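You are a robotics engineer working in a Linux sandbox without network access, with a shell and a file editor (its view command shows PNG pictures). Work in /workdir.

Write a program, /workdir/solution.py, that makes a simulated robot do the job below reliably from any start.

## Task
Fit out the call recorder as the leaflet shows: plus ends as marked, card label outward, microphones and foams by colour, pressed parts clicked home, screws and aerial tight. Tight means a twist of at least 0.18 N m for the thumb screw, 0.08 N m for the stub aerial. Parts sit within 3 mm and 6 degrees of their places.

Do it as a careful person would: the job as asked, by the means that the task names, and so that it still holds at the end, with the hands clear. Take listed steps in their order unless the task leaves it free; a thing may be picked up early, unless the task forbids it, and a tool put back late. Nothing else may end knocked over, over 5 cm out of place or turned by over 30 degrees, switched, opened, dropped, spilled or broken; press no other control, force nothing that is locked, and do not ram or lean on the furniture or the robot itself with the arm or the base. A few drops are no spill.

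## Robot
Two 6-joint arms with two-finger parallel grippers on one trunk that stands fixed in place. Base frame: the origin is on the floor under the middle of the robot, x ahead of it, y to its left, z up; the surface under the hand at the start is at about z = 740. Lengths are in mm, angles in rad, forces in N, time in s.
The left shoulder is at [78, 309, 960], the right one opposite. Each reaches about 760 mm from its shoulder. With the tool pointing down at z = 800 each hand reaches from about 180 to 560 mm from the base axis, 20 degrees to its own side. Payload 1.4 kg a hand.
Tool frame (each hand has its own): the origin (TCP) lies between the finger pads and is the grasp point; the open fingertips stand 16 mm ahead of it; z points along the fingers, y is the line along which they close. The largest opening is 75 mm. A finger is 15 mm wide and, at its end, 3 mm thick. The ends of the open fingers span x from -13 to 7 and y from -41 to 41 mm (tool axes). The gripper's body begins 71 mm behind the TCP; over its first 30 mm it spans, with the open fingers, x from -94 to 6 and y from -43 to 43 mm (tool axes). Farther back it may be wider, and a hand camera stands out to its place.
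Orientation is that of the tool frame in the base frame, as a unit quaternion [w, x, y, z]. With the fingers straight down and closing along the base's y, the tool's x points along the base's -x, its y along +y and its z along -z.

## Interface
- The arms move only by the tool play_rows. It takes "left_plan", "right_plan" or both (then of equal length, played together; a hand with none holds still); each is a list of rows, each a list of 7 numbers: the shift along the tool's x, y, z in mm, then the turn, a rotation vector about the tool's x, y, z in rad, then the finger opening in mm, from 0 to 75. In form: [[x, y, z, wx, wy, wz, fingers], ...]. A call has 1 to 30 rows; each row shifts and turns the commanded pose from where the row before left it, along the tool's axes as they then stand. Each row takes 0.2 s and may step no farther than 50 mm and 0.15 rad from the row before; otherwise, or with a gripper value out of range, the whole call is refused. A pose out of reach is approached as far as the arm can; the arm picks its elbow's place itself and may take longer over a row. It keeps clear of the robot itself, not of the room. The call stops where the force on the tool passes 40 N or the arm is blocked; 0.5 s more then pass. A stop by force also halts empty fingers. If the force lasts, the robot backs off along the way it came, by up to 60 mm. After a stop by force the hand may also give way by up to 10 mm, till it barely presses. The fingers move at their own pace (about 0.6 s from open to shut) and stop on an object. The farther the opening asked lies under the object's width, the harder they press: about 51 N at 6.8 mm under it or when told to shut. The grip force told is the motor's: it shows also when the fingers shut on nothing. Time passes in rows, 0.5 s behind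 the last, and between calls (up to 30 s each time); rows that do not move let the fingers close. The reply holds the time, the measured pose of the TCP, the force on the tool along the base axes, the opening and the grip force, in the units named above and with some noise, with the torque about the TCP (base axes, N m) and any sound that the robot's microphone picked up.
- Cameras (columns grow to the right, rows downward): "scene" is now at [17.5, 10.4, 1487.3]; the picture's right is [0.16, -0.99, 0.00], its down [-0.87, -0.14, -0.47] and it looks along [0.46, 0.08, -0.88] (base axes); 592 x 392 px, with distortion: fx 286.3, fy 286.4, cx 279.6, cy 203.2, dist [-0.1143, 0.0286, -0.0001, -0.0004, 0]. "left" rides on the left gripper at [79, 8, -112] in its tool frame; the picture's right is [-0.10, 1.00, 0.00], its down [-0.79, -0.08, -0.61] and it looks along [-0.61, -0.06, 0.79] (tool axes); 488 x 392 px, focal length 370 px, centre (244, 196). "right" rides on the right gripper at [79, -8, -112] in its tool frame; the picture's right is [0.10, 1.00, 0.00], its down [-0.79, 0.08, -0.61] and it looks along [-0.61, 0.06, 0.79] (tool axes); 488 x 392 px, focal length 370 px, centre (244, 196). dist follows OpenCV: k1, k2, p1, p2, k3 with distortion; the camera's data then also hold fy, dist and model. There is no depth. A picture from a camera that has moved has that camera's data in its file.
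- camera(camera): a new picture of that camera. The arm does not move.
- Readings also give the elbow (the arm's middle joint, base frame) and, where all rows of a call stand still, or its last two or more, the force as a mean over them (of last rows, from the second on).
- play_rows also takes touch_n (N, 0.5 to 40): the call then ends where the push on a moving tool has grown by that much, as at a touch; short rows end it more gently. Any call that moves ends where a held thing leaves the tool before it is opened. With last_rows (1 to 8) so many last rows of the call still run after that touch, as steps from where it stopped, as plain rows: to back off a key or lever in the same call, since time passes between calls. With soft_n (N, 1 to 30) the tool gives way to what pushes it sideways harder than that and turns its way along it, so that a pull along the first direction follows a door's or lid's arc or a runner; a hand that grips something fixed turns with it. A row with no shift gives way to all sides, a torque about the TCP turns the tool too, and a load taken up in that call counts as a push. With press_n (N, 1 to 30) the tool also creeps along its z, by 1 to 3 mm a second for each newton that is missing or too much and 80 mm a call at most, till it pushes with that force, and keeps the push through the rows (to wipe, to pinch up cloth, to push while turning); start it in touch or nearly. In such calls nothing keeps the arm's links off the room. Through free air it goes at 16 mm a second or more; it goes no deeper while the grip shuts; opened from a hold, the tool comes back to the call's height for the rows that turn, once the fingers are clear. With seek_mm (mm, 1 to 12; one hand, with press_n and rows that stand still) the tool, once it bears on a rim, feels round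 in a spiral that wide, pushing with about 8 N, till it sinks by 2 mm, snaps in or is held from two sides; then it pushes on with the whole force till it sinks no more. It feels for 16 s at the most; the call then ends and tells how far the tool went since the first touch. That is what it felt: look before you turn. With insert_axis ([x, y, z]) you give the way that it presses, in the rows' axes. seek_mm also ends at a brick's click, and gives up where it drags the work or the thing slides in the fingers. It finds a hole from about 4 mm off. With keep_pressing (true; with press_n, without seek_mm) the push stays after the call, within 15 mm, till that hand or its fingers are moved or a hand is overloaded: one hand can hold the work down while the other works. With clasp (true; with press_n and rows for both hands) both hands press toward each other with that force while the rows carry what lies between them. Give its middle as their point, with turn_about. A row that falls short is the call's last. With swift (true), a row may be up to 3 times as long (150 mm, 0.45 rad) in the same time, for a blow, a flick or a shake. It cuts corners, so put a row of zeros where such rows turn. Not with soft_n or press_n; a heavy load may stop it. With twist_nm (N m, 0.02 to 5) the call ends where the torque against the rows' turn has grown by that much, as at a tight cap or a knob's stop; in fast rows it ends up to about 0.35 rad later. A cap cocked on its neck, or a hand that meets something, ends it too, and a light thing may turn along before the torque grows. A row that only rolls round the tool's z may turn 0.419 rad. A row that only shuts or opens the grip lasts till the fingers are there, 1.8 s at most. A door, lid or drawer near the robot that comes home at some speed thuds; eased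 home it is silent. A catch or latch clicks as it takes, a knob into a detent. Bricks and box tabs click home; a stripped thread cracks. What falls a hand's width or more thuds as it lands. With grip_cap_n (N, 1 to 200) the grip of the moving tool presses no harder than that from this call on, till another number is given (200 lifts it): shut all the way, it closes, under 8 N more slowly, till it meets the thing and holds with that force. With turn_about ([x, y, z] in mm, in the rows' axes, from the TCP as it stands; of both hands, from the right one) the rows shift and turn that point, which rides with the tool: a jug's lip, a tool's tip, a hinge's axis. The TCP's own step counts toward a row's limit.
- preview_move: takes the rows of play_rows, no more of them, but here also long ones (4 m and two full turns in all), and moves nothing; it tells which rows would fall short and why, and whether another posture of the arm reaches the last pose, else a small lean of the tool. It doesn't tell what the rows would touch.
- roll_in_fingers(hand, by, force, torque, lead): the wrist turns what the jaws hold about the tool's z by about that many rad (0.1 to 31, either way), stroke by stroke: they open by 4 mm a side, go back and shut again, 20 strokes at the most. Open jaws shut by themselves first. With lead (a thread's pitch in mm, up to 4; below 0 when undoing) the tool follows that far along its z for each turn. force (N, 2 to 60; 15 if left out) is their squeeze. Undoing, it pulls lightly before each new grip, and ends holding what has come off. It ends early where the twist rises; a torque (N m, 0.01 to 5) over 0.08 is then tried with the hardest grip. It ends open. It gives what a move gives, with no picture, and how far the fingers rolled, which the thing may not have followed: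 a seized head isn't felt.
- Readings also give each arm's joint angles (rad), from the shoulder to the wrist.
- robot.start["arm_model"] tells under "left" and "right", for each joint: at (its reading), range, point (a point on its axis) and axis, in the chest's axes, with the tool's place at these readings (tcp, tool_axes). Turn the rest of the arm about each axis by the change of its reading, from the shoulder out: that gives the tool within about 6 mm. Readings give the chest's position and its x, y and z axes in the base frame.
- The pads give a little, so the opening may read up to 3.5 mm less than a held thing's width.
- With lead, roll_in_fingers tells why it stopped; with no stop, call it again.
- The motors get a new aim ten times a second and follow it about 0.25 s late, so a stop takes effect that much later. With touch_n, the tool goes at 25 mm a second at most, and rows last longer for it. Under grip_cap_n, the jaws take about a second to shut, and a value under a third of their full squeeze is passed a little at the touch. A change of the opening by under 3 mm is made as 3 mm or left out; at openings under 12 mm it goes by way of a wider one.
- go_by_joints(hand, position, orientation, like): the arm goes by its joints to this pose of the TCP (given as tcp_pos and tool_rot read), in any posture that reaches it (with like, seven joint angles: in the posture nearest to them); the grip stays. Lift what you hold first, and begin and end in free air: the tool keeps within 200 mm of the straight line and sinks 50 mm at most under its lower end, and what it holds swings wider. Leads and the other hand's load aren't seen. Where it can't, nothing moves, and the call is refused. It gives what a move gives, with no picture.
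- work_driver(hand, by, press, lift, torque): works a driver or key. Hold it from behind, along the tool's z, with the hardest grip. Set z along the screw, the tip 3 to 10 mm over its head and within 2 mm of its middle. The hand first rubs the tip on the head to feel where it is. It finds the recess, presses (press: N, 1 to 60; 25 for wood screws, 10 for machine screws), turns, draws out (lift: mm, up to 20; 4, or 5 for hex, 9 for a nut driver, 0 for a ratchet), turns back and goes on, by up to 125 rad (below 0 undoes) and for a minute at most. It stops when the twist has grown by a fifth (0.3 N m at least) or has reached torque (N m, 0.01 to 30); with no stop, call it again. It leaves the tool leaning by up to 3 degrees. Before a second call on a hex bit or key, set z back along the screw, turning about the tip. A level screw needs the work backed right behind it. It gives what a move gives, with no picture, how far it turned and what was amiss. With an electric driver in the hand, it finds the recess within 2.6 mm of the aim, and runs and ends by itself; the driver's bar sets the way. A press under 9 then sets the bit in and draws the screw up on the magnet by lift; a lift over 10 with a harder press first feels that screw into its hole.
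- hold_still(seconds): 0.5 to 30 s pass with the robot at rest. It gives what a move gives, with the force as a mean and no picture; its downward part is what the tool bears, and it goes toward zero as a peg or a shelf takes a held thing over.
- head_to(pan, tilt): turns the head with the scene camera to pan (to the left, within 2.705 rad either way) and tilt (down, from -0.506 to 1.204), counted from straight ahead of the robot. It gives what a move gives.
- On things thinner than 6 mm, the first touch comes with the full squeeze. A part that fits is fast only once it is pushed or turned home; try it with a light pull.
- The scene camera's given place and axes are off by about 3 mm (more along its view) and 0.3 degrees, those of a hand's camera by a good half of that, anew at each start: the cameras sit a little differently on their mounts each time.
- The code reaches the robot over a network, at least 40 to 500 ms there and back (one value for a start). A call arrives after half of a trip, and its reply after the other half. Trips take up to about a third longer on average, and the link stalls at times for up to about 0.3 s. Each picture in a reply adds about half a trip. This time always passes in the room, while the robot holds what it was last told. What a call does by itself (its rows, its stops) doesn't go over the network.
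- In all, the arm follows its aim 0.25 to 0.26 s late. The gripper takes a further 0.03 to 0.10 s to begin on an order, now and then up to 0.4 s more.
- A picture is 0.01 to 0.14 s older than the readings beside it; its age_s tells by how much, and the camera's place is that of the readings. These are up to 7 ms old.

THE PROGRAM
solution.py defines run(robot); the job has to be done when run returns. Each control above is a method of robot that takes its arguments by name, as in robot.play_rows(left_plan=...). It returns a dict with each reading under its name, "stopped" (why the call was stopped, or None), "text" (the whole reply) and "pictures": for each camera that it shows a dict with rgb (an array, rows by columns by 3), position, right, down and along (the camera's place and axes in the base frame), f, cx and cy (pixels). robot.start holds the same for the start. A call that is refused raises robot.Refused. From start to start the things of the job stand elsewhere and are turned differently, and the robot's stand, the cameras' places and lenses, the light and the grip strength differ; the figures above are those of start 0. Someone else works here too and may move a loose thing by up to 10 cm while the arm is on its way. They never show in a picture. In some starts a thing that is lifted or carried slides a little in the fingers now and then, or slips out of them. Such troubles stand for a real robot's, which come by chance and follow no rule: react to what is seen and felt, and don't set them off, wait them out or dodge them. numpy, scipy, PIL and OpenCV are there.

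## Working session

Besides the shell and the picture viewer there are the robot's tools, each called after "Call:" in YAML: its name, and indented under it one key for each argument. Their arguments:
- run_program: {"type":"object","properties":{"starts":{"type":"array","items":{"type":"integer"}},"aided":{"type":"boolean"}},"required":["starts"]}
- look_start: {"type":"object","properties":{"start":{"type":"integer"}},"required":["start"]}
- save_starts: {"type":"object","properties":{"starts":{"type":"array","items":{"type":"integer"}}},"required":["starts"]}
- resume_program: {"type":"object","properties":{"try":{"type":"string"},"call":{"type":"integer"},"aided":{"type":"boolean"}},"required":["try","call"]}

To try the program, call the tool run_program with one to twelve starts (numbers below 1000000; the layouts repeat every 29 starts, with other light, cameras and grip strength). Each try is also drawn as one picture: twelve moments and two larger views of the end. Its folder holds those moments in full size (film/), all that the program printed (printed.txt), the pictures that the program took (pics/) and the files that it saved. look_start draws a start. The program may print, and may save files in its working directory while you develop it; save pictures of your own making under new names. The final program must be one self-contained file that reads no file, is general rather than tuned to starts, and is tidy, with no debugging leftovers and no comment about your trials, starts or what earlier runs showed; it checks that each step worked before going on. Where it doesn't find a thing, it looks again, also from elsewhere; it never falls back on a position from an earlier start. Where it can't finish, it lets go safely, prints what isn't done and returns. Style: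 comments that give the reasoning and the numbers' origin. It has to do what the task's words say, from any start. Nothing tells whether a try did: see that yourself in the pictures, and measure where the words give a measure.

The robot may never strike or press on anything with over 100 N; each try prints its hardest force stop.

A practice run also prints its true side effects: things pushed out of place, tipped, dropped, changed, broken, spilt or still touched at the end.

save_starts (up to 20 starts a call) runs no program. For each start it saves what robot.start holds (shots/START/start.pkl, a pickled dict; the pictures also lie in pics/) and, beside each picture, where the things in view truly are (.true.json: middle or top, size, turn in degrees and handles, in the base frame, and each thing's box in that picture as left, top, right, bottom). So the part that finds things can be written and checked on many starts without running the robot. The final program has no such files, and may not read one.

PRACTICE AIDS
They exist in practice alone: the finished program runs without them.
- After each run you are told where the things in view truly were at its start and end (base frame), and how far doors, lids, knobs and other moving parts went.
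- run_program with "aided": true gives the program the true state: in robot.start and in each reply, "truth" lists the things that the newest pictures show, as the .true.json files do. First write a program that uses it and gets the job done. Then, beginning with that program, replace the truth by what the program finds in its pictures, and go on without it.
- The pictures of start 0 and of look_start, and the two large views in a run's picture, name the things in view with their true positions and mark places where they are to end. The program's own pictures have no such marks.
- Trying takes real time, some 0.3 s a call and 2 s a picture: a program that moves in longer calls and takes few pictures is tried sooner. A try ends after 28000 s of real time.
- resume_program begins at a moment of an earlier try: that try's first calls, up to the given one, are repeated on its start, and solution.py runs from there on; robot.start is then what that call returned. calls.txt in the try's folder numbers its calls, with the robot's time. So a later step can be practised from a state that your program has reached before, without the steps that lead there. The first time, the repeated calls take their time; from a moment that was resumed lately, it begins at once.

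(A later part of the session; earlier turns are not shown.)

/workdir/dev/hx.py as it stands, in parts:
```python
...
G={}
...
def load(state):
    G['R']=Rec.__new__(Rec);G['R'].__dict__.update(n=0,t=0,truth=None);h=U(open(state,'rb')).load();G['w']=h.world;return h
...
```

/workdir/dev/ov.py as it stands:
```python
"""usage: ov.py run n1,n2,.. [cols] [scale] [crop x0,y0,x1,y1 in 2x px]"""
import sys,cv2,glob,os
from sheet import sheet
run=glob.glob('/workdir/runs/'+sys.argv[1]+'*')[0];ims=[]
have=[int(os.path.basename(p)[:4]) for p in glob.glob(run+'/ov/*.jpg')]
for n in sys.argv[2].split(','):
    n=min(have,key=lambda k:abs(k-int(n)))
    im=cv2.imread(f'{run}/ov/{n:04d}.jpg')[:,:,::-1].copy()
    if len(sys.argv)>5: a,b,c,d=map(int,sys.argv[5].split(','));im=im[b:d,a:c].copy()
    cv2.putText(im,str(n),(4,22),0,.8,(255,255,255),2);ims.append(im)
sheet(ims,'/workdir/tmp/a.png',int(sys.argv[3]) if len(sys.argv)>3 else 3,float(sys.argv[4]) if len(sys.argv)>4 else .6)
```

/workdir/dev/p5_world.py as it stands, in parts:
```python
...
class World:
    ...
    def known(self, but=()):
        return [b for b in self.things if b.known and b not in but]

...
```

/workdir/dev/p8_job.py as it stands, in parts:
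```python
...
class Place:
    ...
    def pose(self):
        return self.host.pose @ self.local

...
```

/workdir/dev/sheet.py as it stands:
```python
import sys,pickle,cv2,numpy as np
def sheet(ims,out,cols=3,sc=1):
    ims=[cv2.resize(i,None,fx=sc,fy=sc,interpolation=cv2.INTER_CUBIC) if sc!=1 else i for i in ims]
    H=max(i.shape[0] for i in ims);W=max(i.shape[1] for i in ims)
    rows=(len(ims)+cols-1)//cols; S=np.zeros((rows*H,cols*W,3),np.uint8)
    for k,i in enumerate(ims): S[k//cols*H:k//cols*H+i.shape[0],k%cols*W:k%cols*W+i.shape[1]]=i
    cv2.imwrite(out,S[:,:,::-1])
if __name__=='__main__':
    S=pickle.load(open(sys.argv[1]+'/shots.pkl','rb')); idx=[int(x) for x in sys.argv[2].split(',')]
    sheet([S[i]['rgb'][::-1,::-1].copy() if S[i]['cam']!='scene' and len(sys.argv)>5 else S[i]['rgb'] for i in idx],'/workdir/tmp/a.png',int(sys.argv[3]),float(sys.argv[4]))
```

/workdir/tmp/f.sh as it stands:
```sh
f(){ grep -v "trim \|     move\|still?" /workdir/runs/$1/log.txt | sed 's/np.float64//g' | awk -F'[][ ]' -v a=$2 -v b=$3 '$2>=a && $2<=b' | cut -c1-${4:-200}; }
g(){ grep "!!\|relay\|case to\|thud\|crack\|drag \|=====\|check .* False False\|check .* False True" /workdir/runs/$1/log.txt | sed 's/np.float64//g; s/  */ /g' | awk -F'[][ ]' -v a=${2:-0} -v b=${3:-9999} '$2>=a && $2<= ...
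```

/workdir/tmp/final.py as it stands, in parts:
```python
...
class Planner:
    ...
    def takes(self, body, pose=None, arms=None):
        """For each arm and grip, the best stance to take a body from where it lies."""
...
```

View /workdir/tmp/a.png

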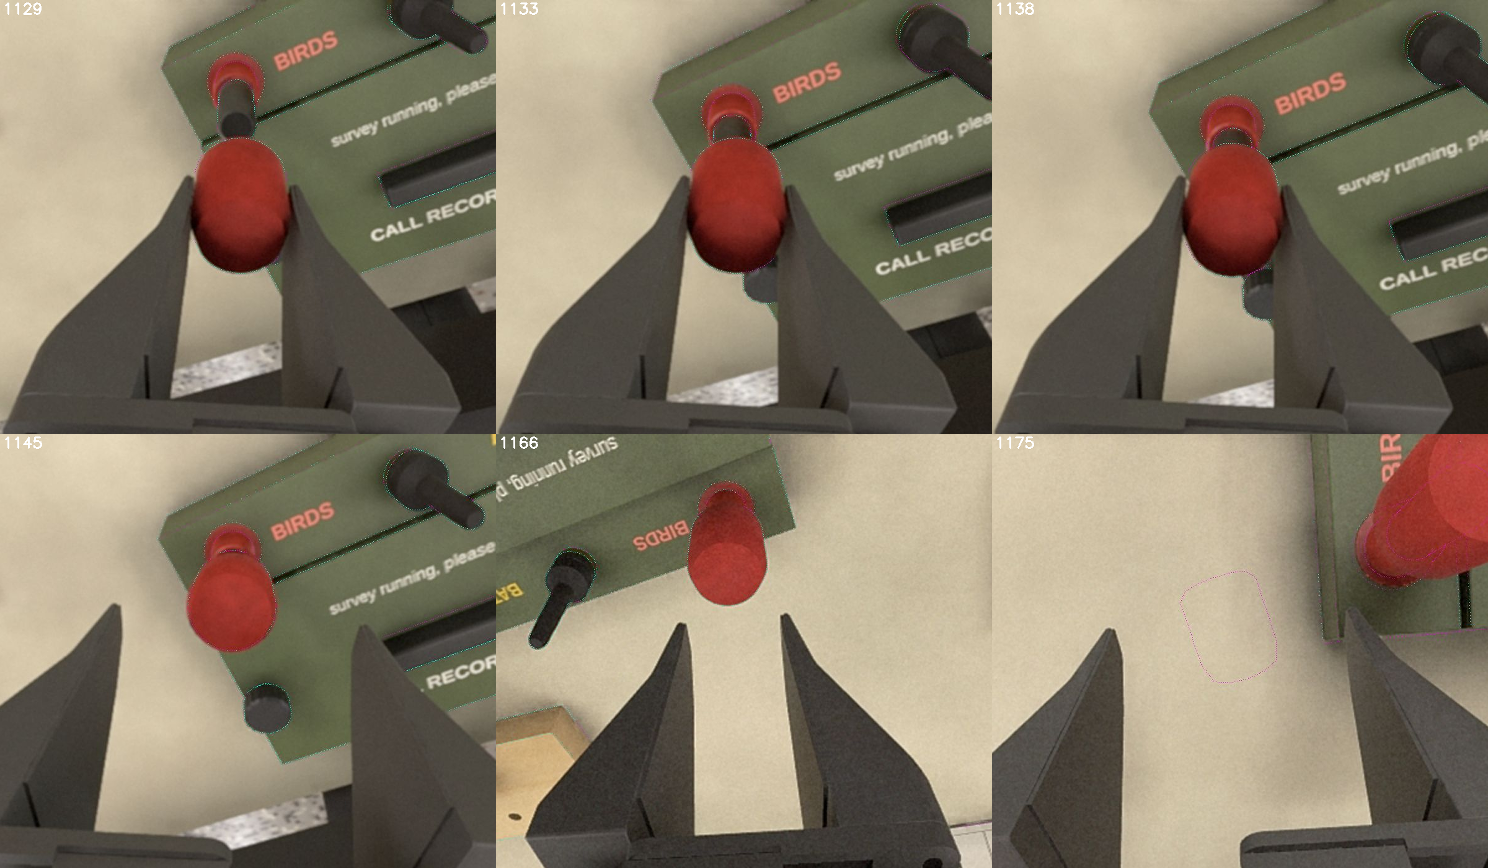

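```bash
cd /workdir && for d in runs/02[3-9]_*; do awk '/===== .* foam/{f=1} f && /hop|glided|check .* foam|shut |!!/' $d/log.txt | sed 's/np.float64//g; s/  */ /g' | awk -v d=$d '/shut/{s=$4} /hop/{h=$0; sub(/.*-> /,"",h); sub(/\].*/,"]",h); hh=hh h} /check/{ if (hh!="") {c=$0; sub(/.*foam /,"",c); sub(/tilt [0-9]* \[.*/,"&",c); print substr(d,6), s, hh, substr(c,1,78)}; hh=""}' ; done
```

```text
024_start59 29.6 [ 0.77 -0.17 10.51] False False 0 True [ 1.67 -3.44 0.01] [296.0, -118.0, 830.0] yaw 158.0 tilt 0 
024_start59 30.0 [ 0.82 -0.17 16.66] False False 0 True [ 3. 11.57 0.19] [249.0, 48.0, 843.0] yaw 158.0 tilt 12 [33
024_start59 30.4 [ 0.53 -0.3 13.54] False False 0 True [0.48 0.64 0. ] [252.0, 46.0, 830.0] yaw -143.0 tilt 0 [332
024_start63 29.9 [ 0.01 -0.69 16.61] False False 0 True [0.19 0.3 0.01] [342.0, -54.0, 830.0] yaw 100.0 tilt 0 [372
024_start63 30.2 [-0.56 -0.27 19.63][-0.1 -0. 13.39] False False 0 True [ 0.67 -0.97 0.01] [288.0, 108.0, 830.0] yaw 145.0 tilt 0 [
024_start78 29.9 [-4.05 -1.61 12.58] False False 0 True [1.15 1.83 0.02] [255.0, -116.0, 830.0] yaw -19.0 tilt 0 [3
024_start78 29.9 [ 1.13 -0.45 15.21] False False 0 True [0.25 0.01 0.02] [257.0, 54.0, 830.0] yaw 143.0 tilt 0 [316
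025_start66 30.2 [-0.17 1.02 13.81] False False 0 True [ 0.11 -0.78 0. ] [265.0, -109.0, 830.0] yaw 144.0 tilt 0 [
025_start66 30.5 [-0.66 -0.4 11.72] False False 0 True [ 1.03 -1.93 0.01] [262.0, 61.0, 830.0] yaw 114.0 tilt 0 [3
029_start69 30.4 [ 2.39 -0.81 14.66] False False 0 True [ 1.86 -1.81 0.02] [415.0, -120.0, 830.0] yaw 119.0 tilt 0 
029_start69 30.0 [-1.04 -0.52 14.9 ] False False 0 True [ 1.03 -2.02 0. ] [251.0, -77.0, 830.0] yaw -17.0 tilt 0 [3
029_start71 30.5 [ 0.41 -0.35 14.56] False False 0 True [ 0.47 -1.18 0. ] [296.0, -3.0, 830.0] yaw -35.0 tilt 0 [36
029_start71 30.0 [ 2.33 1.84 15.67] False False 0 True [ 1.2 -1.43 0.01] [460.0, -46.0, 830.0] yaw -120.0 tilt 0 [
029_start77 30.0 [-0.57 -0.27 17.61] False False 0 True [1.89 9.92 0.17] [365.0, 41.0, 844.0] yaw -52.0 tilt 13 [30
029_start77 30.2 [ 0.51 0.02 13.92] False False 0 True [ 3.87 11.9 0.24] [364.0, 46.0, 845.0] yaw -43.0 tilt 17 [3
029_start77 30.0 [ 1.3 -0.49 14.86] False False 0 True [ 1.31 -1.35 0.01] [361.0, 42.0, 830.0] yaw -48.0 tilt 0 [3
029_start77 29.8 [ 0.93 -1.6 16.35] False False 0 True [ 3.73 12.16 0.34] [357.0, -128.0, 845.0] yaw 104.0 tilt 20
029_start79 30.4 [ 0.14 -0.49 13.9 ] False False 0 True [ 1.02 -1.43 0.01] [266.0, 28.0, 830.0] yaw 126.0 tilt 0 [3
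029_start79 30.0 [ 1.58 0.06 19.49] False False 0 True [ 2.32 -2.82 0.01] [436.0, 24.0, 830.0] yaw -4.0 tilt 0 [34
029_start82 30.0 [ 1.72 -1.66 18.93] False False 0 True [10.78 11.1 0.45] [444.0, -196.0, 844.0] yaw 178.0 tilt 37 
029_start82 30.0 [ 0.44 1.68 13.5 ] False False 0 False [ 2.1 -3.49 0.01] [440.0, -174.0, 804.0] yaw -165.0 tilt 1
029_start82 30.4 [-2.08 0.21 14.79] False False 0 True [3.9 2.88 0.04] [447.0, -208.0, 830.0] yaw 119.0 tilt 0 [34
029_start82 29.7 [-0.04 -1.41 17.19] False False 0 True [ 1.52 -2.58 0. ] [284.0, -254.0, 830.0] yaw 18.0 tilt 0 [3
```

```bash
cd /workdir && python dev/ov.py 029_start86 984,1000,1020,1023 2 0.7; . tmp/f.sh; f 029_start86 979 1023 200 | head -30
```

```text
[979 2000] look right [('red microphone', (0.65), (1.0))] ov/0979.jpg
[979 2000] drag red microphone right 1.31 [24.25 14.    0.  ] [ 0.36  0.14 -0.92] [ 0.35 -0.94 -0.  ] [-1.59 -0.92 11.09] [588.0, -100.0, 750.0] yaw -27.0 tilt 94
[984 2009]  dragging [-1.57 -1.21 12.5 ] [-2.3, -1.2, 0.9]
[985 2010]  dragging [-3.61 -1.16 11.63] [-2.4, -1.8, 1.5]
[986 2013]  dragging [21.14 12.54  4.59] [-4.7, -3.0, 0.7]
[991 2020] look right [('red microphone', (0.64), (0.99))] ov/0991.jpg
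[991 2020] dragged True [ 2.93 -0.17  0.11] [591.0, -101.0, 750.0] yaw 9.0 tilt 94
[991 2020] advance red microphone
[994 2024] inspect right [ 589.23 -102.25  750.44] doubt: ['leaflet'] ov/0994.jpg
[1001 2050] look left [('red microphone', (0.74), (0.68))] ov/1001.jpg
[1001 2050] drag red microphone left 2.28 [24.25 14.    0.  ] [ 0.51 -0.39 -0.76] [-0.61 -0.79 -0.  ] [-5.92 -3.42 13.6 ] [591.0, -101.0, 750.0] yaw 9.0 tilt 94
[1006 2060]  dragging [-6.7  -3.57 12.  ] [1.1, -1.3, 1.9]
[1007 2061]  dragging [-7.24 -2.76 11.86] [-1.7, 1.7, 2.3]
[1008 2064]  dragging [16.2  24.77 -3.53] [-5.9, 2.9, 1.4]
[1013 2070] look left [('red microphone', (0.81), (1.0))] ov/1013.jpg
[1013 2070] dragged True [-1.5  -0.03 -0.09] [588.0, -101.0, 750.0] yaw 19.0 tilt 94
[1013 2070] advance red microphone
[1016 2076] inspect left [ 587.54 -102.93  750.79] doubt: ['leaflet', 'red microphone'] ov/1016.jpg
[1020 2088] inspect left [ 587.5  -102.81  750.75] doubt: ['leaflet'] ov/1020.jpg
[1020 2088] !! Trying again: the red microphone is out of reach
[1023 2097] advance red microphone
[1023 2097] !! Trying again: the red microphone is out of reach
```

View /workdir/tmp/a.png

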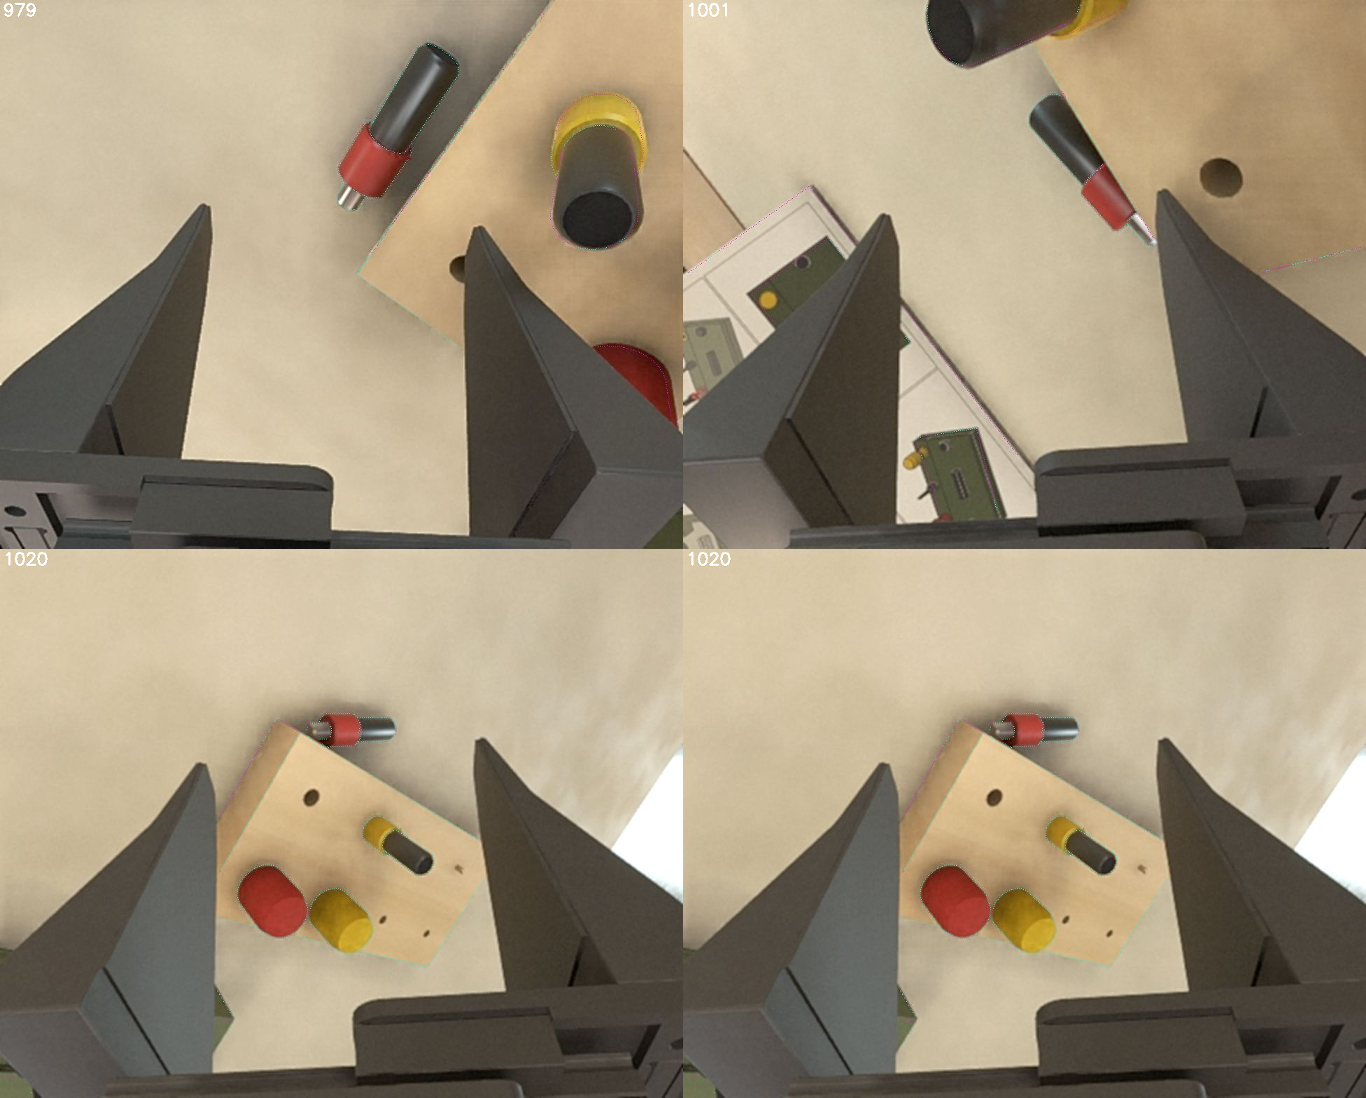

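```bash
cd /workdir && . tmp/f.sh; f 029_start86 520 640 170 | grep "stroke\|!!\|check" | tail -22; echo; f 029_start76 300 335 220 | grep -v bear; python dev/ov.py 029_start76 313,318,323,330 2 0.6
```

```text
[529 970] strokes of 3.9 left 45.5 [289.0, 103.0, 791.0] yaw 76.0 tilt 0
[533 982]  stroke 0 0.06 3.5 [-0.99 -2.8  -0.98 -0.    0.   -0.04] [1.2, -1.1, 3.9] 24.5 
[540 1002]  stroke 1 0.02 7.0 [ 0.33 -1.69  0.3  -0.    0.01 -0.03] [1.7, -0.4, 1.0] 24.1 
[547 1022]  stroke 2 0.06 10.5 [-0.51 -1.7   0.97 -0.    0.   -0.03] [1.4, -0.2, 1.3] 23.8 
[554 1042]  stroke 3 0.06 14.0 [-0.43 -1.75  0.83 -0.    0.01 -0.04] [-0.1, 1.3, 0.9] 24.5 
[561 1062]  stroke 4 0.0 17.5 [-1.58 -1.54  0.84 -0.01 -0.   -0.03] [2.0, -1.5, 2.4] 24.1 
[568 1083]  stroke 5 0.08 21.0 [-0.69 -1.72  0.78 -0.    0.   -0.03] [1.7, -0.4, 1.6] 23.8 
[575 1103]  stroke 6 0.04 24.5 [-1.23 -1.58  2.18 -0.   -0.01 -0.03] [2.5, 0.8, 1.0] 24.5 
[582 1122]  stroke 7 0.08 28.1 [ 0.34 -1.67  2.01 -0.    0.   -0.03] [2.3, 0.2, 0.3] 24.1 
[590 1143]  stroke 8 0.05 31.6 [ 0.88 -1.64  1.1  -0.01  0.01 -0.01] [3.3, -1.0, 1.4] 23.8 
[598 1165]  stroke 9 0.01 34.7 [-15.92   6.06   0.65  -0.02  -0.06  -0.42] [0.2, -0.9, 0.1] 0.0 stopped in row 28 (left hand): the held thing left the tool; the commanded
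[600 1168] !! Trying again: stopped in row 28 (left hand): the held thing left the tool; the commanded pose is now the measured one
[617 1196] strokes of 3.9 left 45.5 [290.0, 104.0, 785.0] yaw 173.0 tilt 0
[622 1209]  stroke 0 0.25 38.2 [-4.45 -1.54  2.8  -0.01 -0.02 -0.05] [2.1, -1.0, 1.6] 24.1 
[629 1230]  stroke 1 0.5 41.7 [ 8.25 -1.39  0.18 -0.01  0.03 -0.07] [4.0, -1.0, 0.4] 24.1 
[635 1244]  stroke 2 0.36 42.6 [-5.39  1.5   1.94 -0.02 -0.02 -0.08] [-0.4, 2.7, 1.6] 24.5 

[300 658] look left [('case', (0.67), (0.43)), ('cell 2', (0.53), (0.99))] ov/0300.jpg
[300 658] in hand [-1.21 -0.13 -0.36 -0.   -0.    0.  ] case:[0.8 3.  1.2] cell 2:[1.4 2.8 1.9]
[303 663] hop [-0.19 -0.44] -> [-2.21 -2.   11.85] [0.2, -0.2, -0.2] [1.04 1.18]
[304 664] glided [-0.98  0.88  8.43] [0.9, 0.0, 4.9]
[306 668]    >> heard: snap
[313 677] look left [('case', (0.7), (0.69)), ('cell 2', (0.66), (0.94))] ov/0313.jpg
[313 677] check cell 2 True True 1 True [0.88 1.47 0.01] [308.0, 51.0, 763.0] yaw -91.0 tilt 2 [306.0, -6.0, 764.0] yaw -90.0 tilt 0
[313 677] advance cell
[313 677] ===== cell cell 3 left 2.5 [ 0.    0.02 -1.  ] [368.0, 379.0, 753.0] yaw 80.0 tilt 0
[316 689]    >> heard: thud, thud
[318 690] look left [('cell 3', 0.0, (1.0))] ov/0318.jpg
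[318 690] !! Trying again: the cell 3 is not where it was
[323 697] advance cell
[326 701] lost cell 3
[326 701] inspect left [370.35 382.23 754.24] doubt: ['block', 'leaflet', 'yellow microphone'] ov/0326.jpg
[329 706] lost yellow microphone
[329 706] inspect left [520.9  429.68 750.03] doubt: ['block', 'leaflet', 'yellow microphone'] ov/0329.jpg
[332 712] survey ov/0332.jpg
[335 719] inspect left [522.69 373.92 755.01] doubt: ['leaflet', 'yellow microphone', 'cell 4'] ov/0335.jpg
```

View /workdir/tmp/a.png

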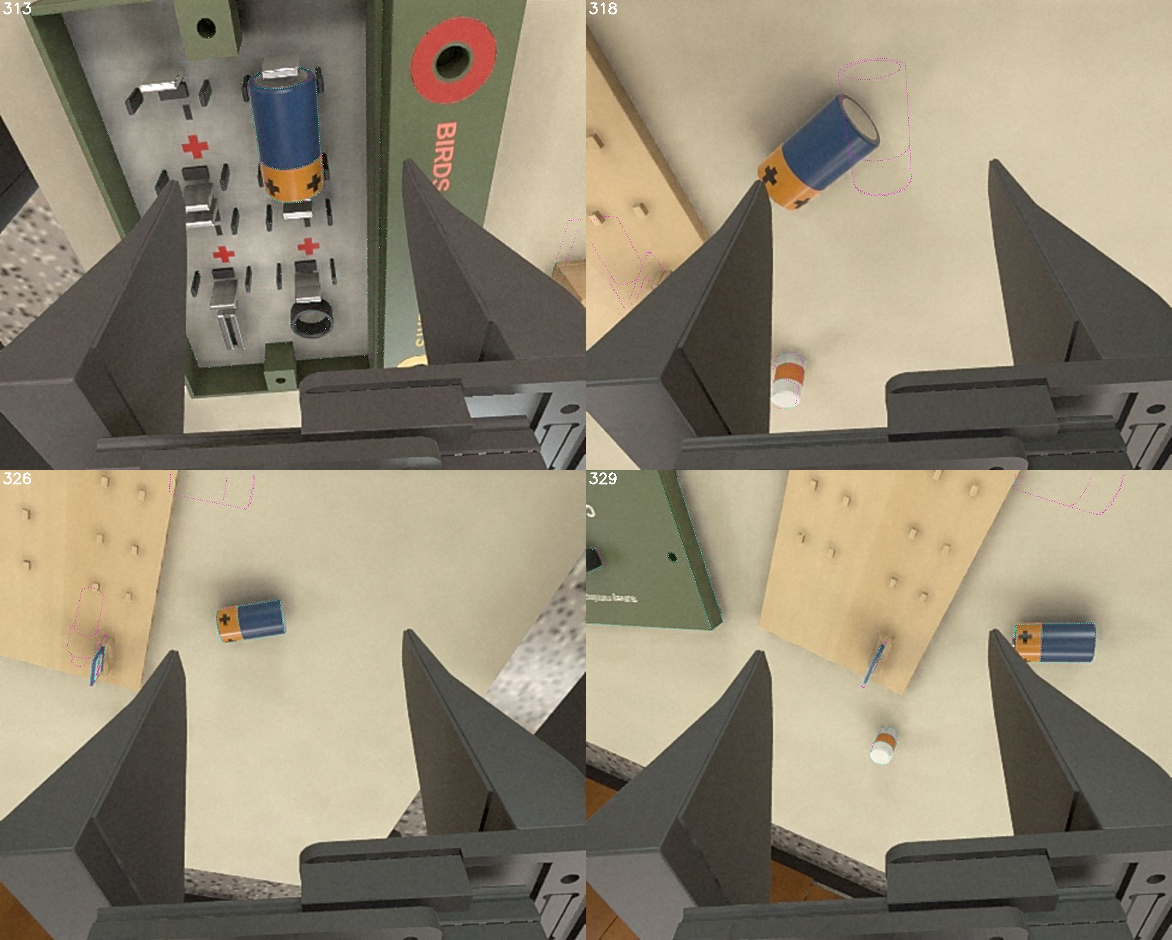

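```bash
cd /workdir && sed -n 313,319p runs/029_start76/calls.txt | cut -c1-260; ls runs/029_start76 runs/029_start76/film | head -30; cat > tmp/t1.py <<'E'
import sys; sys.path.insert(0,'/workdir/dev')
from hx import *
import glob
for p in sorted(glob.glob('/workdir/runs/029_start76/ov/*.pkl')):
    n=int(p[-8:-4])
    if n in (6,63,70,91,207,224,254,280,313,318,326,335):
        d=pickle.load(open(p,'rb'))
        print(n,[(t['name'],t['centre'],t['yaw'],t['tilt']) for t in d['truth'] if 'cell' in t['name'] or 'batter' in t['name']])
h=load('/workdir/runs/029_start76/state/0313.pkl');G['f']=sys.stdout
w=h.world
for b in w.known(): print(b.name,b.centre,b.sure)
E
python tmp/t1.py
```

```text
313 676.9 s hold_still
314 680.2 s go_by_joints
315 686.9 s play_rows
316 688.8 s play_rows
317 689.0 s camera
318 690.3 s hold_still
319 692.0 s hold_still
runs/029_start76:
calls.txt
film
film.png
log.txt
ov
pics
printed.txt
solution.py
state

runs/029_start76/film:
00_0s.png
01_82s.png
02_154s.png
03_294s.png
04_466s.png
05_754s.png
06_904s.png
07_1248s.png
08_1498s.png
09_1890s.png
10_2113s.png
11_2434s.png
6 [('recorder cell', [368.0, 379.0, 753.0], 80.0, 0), ('recorder cell', [442.0, 293.0, 758.0], -178.0, 12), ('recorder cell', [713.0, 150.0, 753.0], 90.0, 0), ('recorder cell', [393.0, 89.0, 753.0], -18.0, 0)]
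63 [('recorder cell', [368.0, 379.0, 753.0], 80.0, 0), ('recorder cell', [442.0, 293.0, 758.0], -178.0, 12), ('recorder cell', [713.0, 150.0, 753.0], 90.0, 0), ('recorder cell', [393.0, 89.0, 753.0], -18.0, 0), ('cell board', [533.0, 365.0, 750.0], -93.0, 0)]
70 [('recorder cell', [368.0, 379.0, 753.0], 80.0, 0), ('recorder cell', [442.0, 293.0, 758.0], -178.0, 12), ('recorder cell', [713.0, 150.0, 753.0], 90.0, 0), ('recorder cell', [393.0, 89.0, 753.0], -18.0, 0), ('cell board', [533.0, 365.0, 750.0], -93.0, 0)]
91 [('recorder cell', [368.0, 379.0, 753.0], 80.0, 0), ('recorder cell', [442.0, 293.0, 758.0], -178.0, 12), ('recorder cell', [713.0, 150.0, 753.0], 90.0, 0), ('recorder cell', [393.0, 89.0, 753.0], -18.0, 0), ('cell board', [533.0, 365.0, 750.0], -93.0, 0)]
207 [('recorder cell', [368.0, 379.0, 753.0], 80.0, 0), ('recorder cell', [442.0, 293.0, 758.0], -178.0, 12), ('recorder cell', [713.0, 150.0, 753.0], 90.0, 0), ('recorder cell', [393.0, 89.0, 753.0], -18.0, 0)]
224 [('recorder cell', [368.0, 379.0, 753.0], 80.0, 0), ('recorder cell', [442.0, 293.0, 758.0], -178.0, 12), ('recorder cell', [713.0, 150.0, 753.0], 90.0, 0), ('recorder cell', [391.0, 90.0, 753.0], -19.0, 1), ('cell board', [533.0, 365.0, 750.0], -93.0, 0)]
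254 [('recorder cell', [368.0, 379.0, 753.0], 80.0, 0), ('recorder cell', [442.0, 293.0, 758.0], -178.0, 12), ('recorder cell', [713.0, 150.0, 753.0], 90.0, 0), ('recorder cell', [314.0, 200.0, 753.0], 45.0, 0), ('cell board', [533.0, 365.0, 750.0], -93.0, 0)]
313 [('recorder cell', [368.0, 379.0, 753.0], 80.0, 0), ('recorder cell', [442.0, 293.0, 758.0], -178.0, 12), ('recorder cell', [713.0, 150.0, 753.0], 90.0, 0), ('recorder cell', [308.0, 51.0, 763.0], -91.0, 2)]
318 [('recorder cell', [406.0, 331.0, 13.0], 155.0, 59), ('recorder cell', [397.0, 384.0, 753.0], 26.0, 178), ('recorder cell', [713.0, 150.0, 753.0], 90.0, 0), ('recorder cell', [308.0, 51.0, 763.0], -91.0, 2), ('cell board', [533.0, 365.0, 750.0], -93.0, 0)]
326 [('recorder cell', [406.0, 331.0, 13.0], 155.0, 59), ('recorder cell', [397.0, 384.0, 753.0], 26.0, 178), ('recorder cell', [713.0, 150.0, 753.0], 90.0, 0), ('recorder cell', [308.0, 51.0, 763.0], -91.0, 2), ('cell board', [533.0, 365.0, 750.0], -93.0, 0)]
335 [('recorder cell', [397.0, 384.0, 753.0], 26.0, 178), ('recorder cell', [713.0, 150.0, 753.0], 90.0, 0), ('recorder cell', [308.0, 51.0, 763.0], -91.0, 2), ('cell board', [533.0, 365.0, 750.0], -93.0, 0)]
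case [306.74  -3.05 765.28] True
lid [769.47 475.18 760.49] True
board [ 517.07 -133.22  750.87] True
leaflet [776.48  -1.29 869.65] False
red foam [480.74 -83.5  788.94] True
yellow foam [ 480.7  -143.41  788.62] True
red microphone [546.19 -38.87 749.88] True
yellow microphone [520.91 429.79 750.05] True
cell 1 [716.86 153.07 752.85] True
cell 2 [309.02  52.95 763.45] True
cell 3 [370.35 382.23 754.24] True
cell 4 [444.52 296.5  758.55] True
aerial [ 544.32 -248.77  783.96] True
screw 1 [ 396.39 -340.75  750.74] True
screw 2 [ 379.91 -160.89  751.94] True
card [510.01 438.55 756.58] True
drier [475.15 536.98 755.49] True
```

```bash
cd /workdir && . tmp/f.sh; g 029_start69 0 2000 120 | grep -v "check" | cut -c1-110; cat > tmp/t1.py <<'E'
import sys; sys.path.insert(0,'/workdir/dev')
from hx import *
import glob
for run,name,lo in (('029_start86','red microphone',960),('029_start86','red microphone',1013),('029_start77','red microphone',835),('029_start77','red microphone',900)):
    p=[p for p in sorted(glob.glob(f'/workdir/runs/{run}/state/*.pkl')) if int(p[-8:-4])>=lo][0]
    h=load(p);G['f']=sys.stdout;w=h.world
    b=next(b for b in w.things if b.name==name)
    print(p[-24:],b.centre,b.pose[:3,2],'takes',len(h.planner.takes(b)))
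    for names in (['yellow microphone'],['red foam'],['yellow foam'],['red foam','yellow foam'],['yellow microphone','red foam','yellow foam'],['yellow microphone','red foam','yellow foam','block']):
        for o in w.things:
            if o.name in names: o.known=False
        t=h.planner.takes(b);print('  without',names,len(t),min([round(s.cost,1) for s in t.values()],default=None))
        for o in w.things:
            if o.name in names: o.known=True
E
python tmp/t1.py
```

```text
[43 122] case to [350. -50.] -2.09 right 45 [ 0. 0.5 -0.87] ['cell 1', 'cell 2']
[43 122] relay cell 1 left 4.1 [262.99 102.99 752.71] [ 0.71 0.71 -0. ]
[71 178] case to [350. -50.] -2.09 right 45 [ 0. 0.5 -0.87] ['cell 2']
[71 178] relay cell 2 left 5.3 [302.99 182.99 752.71] [ 0.71 0.71 -0. ]
[76 193] !! Trying again: the cell 2 is not where it was
[82 203] case to [350. -50.] 2.88 right 45 [ 0. 0.64 -0.77] []
[109 262] ===== cell cell 1 left 3.2 [-0.18 -0.18 -0.97] [272.0, 126.0, 753.0] yaw 45.0 tilt 0
[148 338] ===== cell cell 2 right 3.3 [-0. -0. -1.] [288.0, -161.0, 753.0] yaw -147.0 tilt 17
[186 408] ===== cell cell 4 right 6.5 [ 0.13 0.22 -0.97] [456.0, 78.0, 753.0] yaw 0.0 tilt 135
[224 475] relay cell 3 left 6.7 [302.99 102.99 752.71] [ 0.71 0.71 -0. ]
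[237 504] !! Trying again: stopped in row 7 (left hand): the held thing left the tool; the commanded pose is n
[243 515] relay cell 3 left 6.7 [302.99 102.99 752.71] [ 0.71 0.71 -0. ]
[268 562] ===== cell cell 3 left 2.8 [ 0.02 0.02 -1. ] [313.0, 124.0, 753.0] yaw 45.0 tilt 0
[304 626] ===== card card left 2.3 [-0.01 -0. -1. ] [430.0, 293.0, 765.0] yaw -90.0 tilt 0
[345 696] !! Trying again: the card did not go down into its place
[376 743] !! Trying again: the card did not go down into its place
[412 797] !! Trying again: the card did not go down into its place
[450 853] !! Trying again: the card did not go down into its place
[481 901] !! Trying again: the card did not go down into its place
[647 1172] ===== drier drier left 3.5 [ 0.55 -0.32 -0.77] [600.0, -11.0, 755.0] yaw 70.0 tilt 0
[687 1234] relay lid left 16.9 [320. 380. 734.] [0. 0. 1.]
[719 1290] ===== lid lid left 2.5 [ 0.13 0.22 -0.97] [321.0, 382.0, 760.0] yaw -119.0 tilt 0
[763 1362] ===== thumb screw screw 1 right 4.8 [-0.29 0.31 -0.91] [300.0, -416.0, 752.0] yaw -136.0 tilt 90
[1020 1855] relay screw 2 right 8.6 [303.81 103.81 752.76] [ 0.71 0.71 -0. ]
[1049 1911] ===== thumb screw screw 2 left 4.4 [-0.33 -0.33 -0.89] [318.0, 119.0, 753.0] yaw -45.0 tilt 90
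[1184 2236] ===== aerial aerial right 2.8 [ 0.01 -0. -1. ] [492.0, -400.0, 804.0] yaw -90.0 tilt 0
[1301 2496] ===== red microphone red microphone right 8.6 [-0.02 0.47 -0.88] [565.0, -208.0, 750.0] yaw -38.0 
[1362 2600] relay yellow microphone right 10.3 [320. 87.48 752.25] [ 0. 1. -0.07]
[1396 2657] ===== yellow microphone yellow microphone left 5.1 [-0.01 -0.64 -0.77] [320.0, 120.0, 750.0] yaw 2
[1453 2768] ===== red foam red foam right 2.3 [ 0. 0. -1.] [427.0, -235.0, 790.0] yaw -90.0 tilt 0
[1477 2813] !! Trying again: the red foam or the case is not where it was
[1485 2830] !! Trying again: the red foam or the case is not where it was
[1495 2856] !! Trying again: the red foam or the case is not where it was
[1512 2885] ===== red foam red foam right 2.6 [-0.01 0.01 -1. ] [321.0, 122.0, 760.0] yaw 158.0 tilt 0
[1536 2919] !! Trying again: the red foam or the case is not where it was
[1578 3000] ===== yellow foam yellow foam right 2.3 [-0. -0.02 -1. ] [427.0, -295.0, 790.0] yaw -90.0 tilt 0
[1631 3089] !! The recorder is fitted out.
9_start86/state/0974.pkl [ 586.13 -101.21  750.44] [-0.02 -1.   -0.05] takes 0
  without ['yellow microphone'] 0 None
  without ['red foam'] 0 None
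  without ['yellow foam'] 0 None
  without ['red foam', 'yellow foam'] 0 None
  without ['yellow microphone', 'red foam', 'yellow foam'] 0 None
  without ['yellow microphone', 'red foam', 'yellow foam', 'block'] 23 2.5
9_start86/state/1013.pkl [ 587.54 -102.93  750.79] [ 0.45 -0.89 -0.07] takes 0
  without ['yellow microphone'] 1 5.6
  without ['red foam'] 0 None
  without ['yellow foam'] 0 None
  without ['red foam', 'yellow foam'] 0 None
  without ['yellow microphone', 'red foam', 'yellow foam'] 1 5.6
  without ['yellow microphone', 'red foam', 'yellow foam', 'block'] 23 3.5
9_start77/state/0843.pkl [ 659.85 -178.06  750.08] [ 0.76  0.65 -0.09] takes 0
  without ['yellow microphone'] 0 None
  without ['red foam'] 0 None
  without ['yellow foam'] 1 5.8
  without ['red foam', 'yellow foam'] 1 5.8
  without ['yellow microphone', 'red foam', 'yellow foam'] 1 5.8
  without ['yellow microphone', 'red foam', 'yellow foam', 'block'] 3 3.1
9_start77/state/0901.pkl [ 667.54 -198.98  750.1 ] [ 0.77  0.63 -0.07] takes 1
  without ['yellow microphone'] 1 3.6
  without ['red foam'] 1 3.6
  without ['yellow foam'] 2 3.6
  without ['red foam', 'yellow foam'] 2 3.6
  without ['yellow microphone', 'red foam', 'yellow foam'] 2 3.6
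  without ['yellow microphone', 'red foam', 'yellow foam', 'block'] 2 3.2
```

```bash
cd /workdir && . tmp/f.sh; f 029_start69 320 650 150 | grep "touch\|drawn\|upright\|glided\|check\|!!\|hop\|in hand\|snap\|advance" | sed 's/  */ /g' | cut -c1-140 | head -90
```

```text
[325 664] in hand [-2.14 0.4 1.23 0. 0.01 -0. ] case:[ 2.1 -2.3 0.6] card:[ 3.8 -3.2 1.6]
[329 670] touch [ 0.87 3.27 11.09] [-0.2, 1.5, 6.2]
[335 679] hop [-0.07 0.02] -> [ 2.1 -0.79 7.29] [0.3, -0.6, 4.2] [1.27 1.21]
[338 684] drawn [0.28 0.27 6.72] [-1.9, 0.2, 4.5]
[341 688] drawn [-1.54 0.41 6.61] [-3.6, 1.0, 4.2]
[342 690] upright [ 2.05 0.24 10.07] [1.3, -1.0, 4.2]
[343 692] glided [-2.5 0.56 9.55] [0.2, 1.2, 9.0]
[345 696] !! Trying again: the card did not go down into its place
[348 700] advance card
[355 709] in hand [-2.27 0.58 1.13 0.01 0.01 -0.01] case:[ 1.9 -2.3 0.6] card:[ 3. -2.6 1. ]
[362 720] touch [ 0.52 2.98 10.64] [-1.6, 0.9, 5.3]
[366 726] hop [0.05 0.08] -> [ 1.95 -0.93 7.17] [-0.6, -0.3, 3.9] [1.26 1.2 ]
[369 731] drawn [-0. 0.18 6.56] [-3.2, 2.8, 3.8]
[372 735] drawn [-1.36 0.55 6.51] [-1.7, 1.6, 3.8]
[373 737] upright [2.18 0.36 9.92] [0.2, -1.2, 4.6]
[374 739] glided [-2.62 0.47 9.49] [-0.7, 0.9, 7.7]
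[376 743] !! Trying again: the card did not go down into its place
[379 747] advance card
[386 756] in hand [-2.23 0.69 1.44 0.01 0.01 -0.02] case:[ 1.8 -2. 0.6] card:[ 2.8 -2.8 1. ]
[392 766] touch [ 0.67 3.16 11.26] [-0.3, 2.1, 6.1]
[402 781] hop [0.99 1.58] -> [3.02 0.35 7.54] [0.4, -0.7, 1.4] [1.24 1.18]
[405 785] drawn [1.43 1.14 6.81] [-1.8, 1.1, 3.2]
[408 790] drawn [-0.27 1.18 6.8 ] [-2.3, 0.4, 4.4]
[409 792] upright [3.25 1.12 9.87] [1.6, -0.9, 3.8]
[410 794] glided [-3.83 -0.09 9.43] [1.0, 0.7, 8.9]
[412 797] !! Trying again: the card did not go down into its place
[415 802] advance card
[424 812] in hand [-2.31 0.79 1.16 0.01 0.01 -0.03] case:[ 1.8 -2. 0.7] card:[ 3.1 -3.5 0.6]
[435 829] touch [ 0.1 3.28 10.66] [-0.9, 1.5, 5.4]
[440 837] hop [ 0.18 -0.23] -> [1.8 0.29 7.46] [1.0, -0.2, 3.7] [1.25 1.19]
[443 841] drawn [0.3 1.18 6.75] [-1.6, 1.1, 5.2]
[446 846] drawn [-1.03 1.55 6.65] [-2.2, 2.2, 5.6]
[447 848] upright [2.55 1.18 9.99] [0.8, -2.4, 4.4]
[448 850] glided [-3.22 -0.31 9.43] [0.7, 0.8, 9.3]
[450 853] !! Trying again: the card did not go down into its place
[453 858] advance card
[460 867] in hand [-2.28 0.85 1.46 0.01 0.01 -0.03] case:[ 1.8 -1.9 0.7] card:[ 3.2 -2.8 1.2]
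[468 879] touch [ 0.22 3. 10.97] [-0.1, 2.1, 6.8]
[471 884] hop [0.15 0.32] -> [ 2.4 -0.37 7.65] [-0.5, 0.6, 3.6] [1.25 1.18]
[474 889] drawn [0.71 0.7 6.93] [-1.4, 0.8, 5.2]
[477 893] drawn [-0.12 1.19 6.79] [-3.3, 1.7, 4.9]
[478 895] upright [ 3.43 1.27 10.13] [1.7, -1.2, 3.4]
[479 897] glided [-4.11 -0.09 9.34] [0.3, 2.1, 9.5]
[481 901] !! Trying again: the card did not go down into its place
[484 906] advance card
[491 914] in hand [-2.31 0.91 1.47 0.01 0.01 -0.04] case:[ 1.7 -1.9 0.7] card:[ 3.8 -3. 1.4]
[497 924] touch [ 0.92 3. 10.7 ] [0.1, 0.8, 5.5]
[503 933] hop [0.24 0.17] -> [ 3.94 -0.26 4.7 ] [-1.1, 1.6, 0.5] [1.24 1.18]
[504 934] drawn [2.43 0.61 4.44] [-1.6, 2.0, 0.9]
[505 936] drawn [1.23 1.12 4.43] [-1.2, 0.0, 1.9]
[506 938] upright [4.4 1.16 7.71] [2.8, -1.4, 3.8]
[507 940] glided [-5.01 0.26 7.17] [1.5, 0.5, 7.9]
[520 961] check card False False 1 True [3.74 8.28 0.04] [298.0, 20.0, 765.0] yaw 166.0 tilt 57 [348.0, -40.0, 764.0] yaw 166.0 tilt 0
[520 961] advance card
[545 998] check card False False 2 True [5.75 8.9 0.06] [298.0, 20.0, 765.0] yaw 167.0 tilt 57 [348.0, -40.0, 764.0] yaw 166.0 tilt 0
[545 998] advance card
[570 1035] check card False False 3 True [2.52 5.23 0.01] [298.0, 20.0, 765.0] yaw 168.0 tilt 57 [348.0, -40.0, 764.0] yaw 166.0 tilt 0
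[570 1035] advance card
[594 1071] check card False False 4 True [2.65 4.45 0.2 ] [298.0, 20.0, 765.0] yaw 163.0 tilt 57 [348.0, -40.0, 764.0] yaw 166.0 tilt 0
[594 1071] advance card
[620 1120] check card False False 5 True [5.06 2.55 0.07] [298.0, 20.0, 765.0] yaw 161.0 tilt 57 [348.0, -40.0, 764.0] yaw 166.0 tilt 0
[620 1120] advance card
[647 1172] check card True False 6 True [ 2.51 -2.59 0.09] [298.0, 20.0, 765.0] yaw 160.0 tilt 57 [348.0, -40.0, 764.0] yaw 166.0 tilt 0
[647 1172] advance drier
```

```bash
cd /workdir && . tmp/f.sh; f 029_start69 506 524 200 | sed 's/  */ /g'; python dev/ov.py 029_start69 322,325,491,520,530,647 3 0.8 180,60,800,620
```

```text
[506 938] upright [4.4 1.16 7.71] [2.8, -1.4, 3.8]
[507 940] glided [-5.01 0.26 7.17] [1.5, 0.5, 7.9]
[508 942] bear 5.33 [-0.32 0.32 -0.31] [1.5, -1.1, 9.5] None None
[509 944] bear 10.67 [-0.23 0.58 -0.74] [1.0, 0.0, 14.6] None None
[510 945] bear 16.0 [-0.24 0.64 -1.07] [0.8, 0.3, 18.9] None None
[511 947] bear 21.33 [-0.44 0.9 -1.41] [0.3, -0.9, 25.5] None None
[512 949] bear 26.67 [-2.22 3.2 -4.59] [0.4, -0.2, 30.1] None None
[513 951] bear 32.0 [-3.21 4.24 -6.62] [0.7, 1.2, 34.8] None None
[520 961] look left [('case', (0.7), (0.72)), ('card', (0.58), (0.94))] ov/0520.jpg
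[520 961] check card False False 1 True [3.74 8.28 0.04] [298.0, 20.0, 765.0] yaw 166.0 tilt 57 [348.0, -40.0, 764.0] yaw 166.0 tilt 0
[520 961] advance card
[524 965] look left [('card', (0.45), (0.96))] ov/0524.jpg
```

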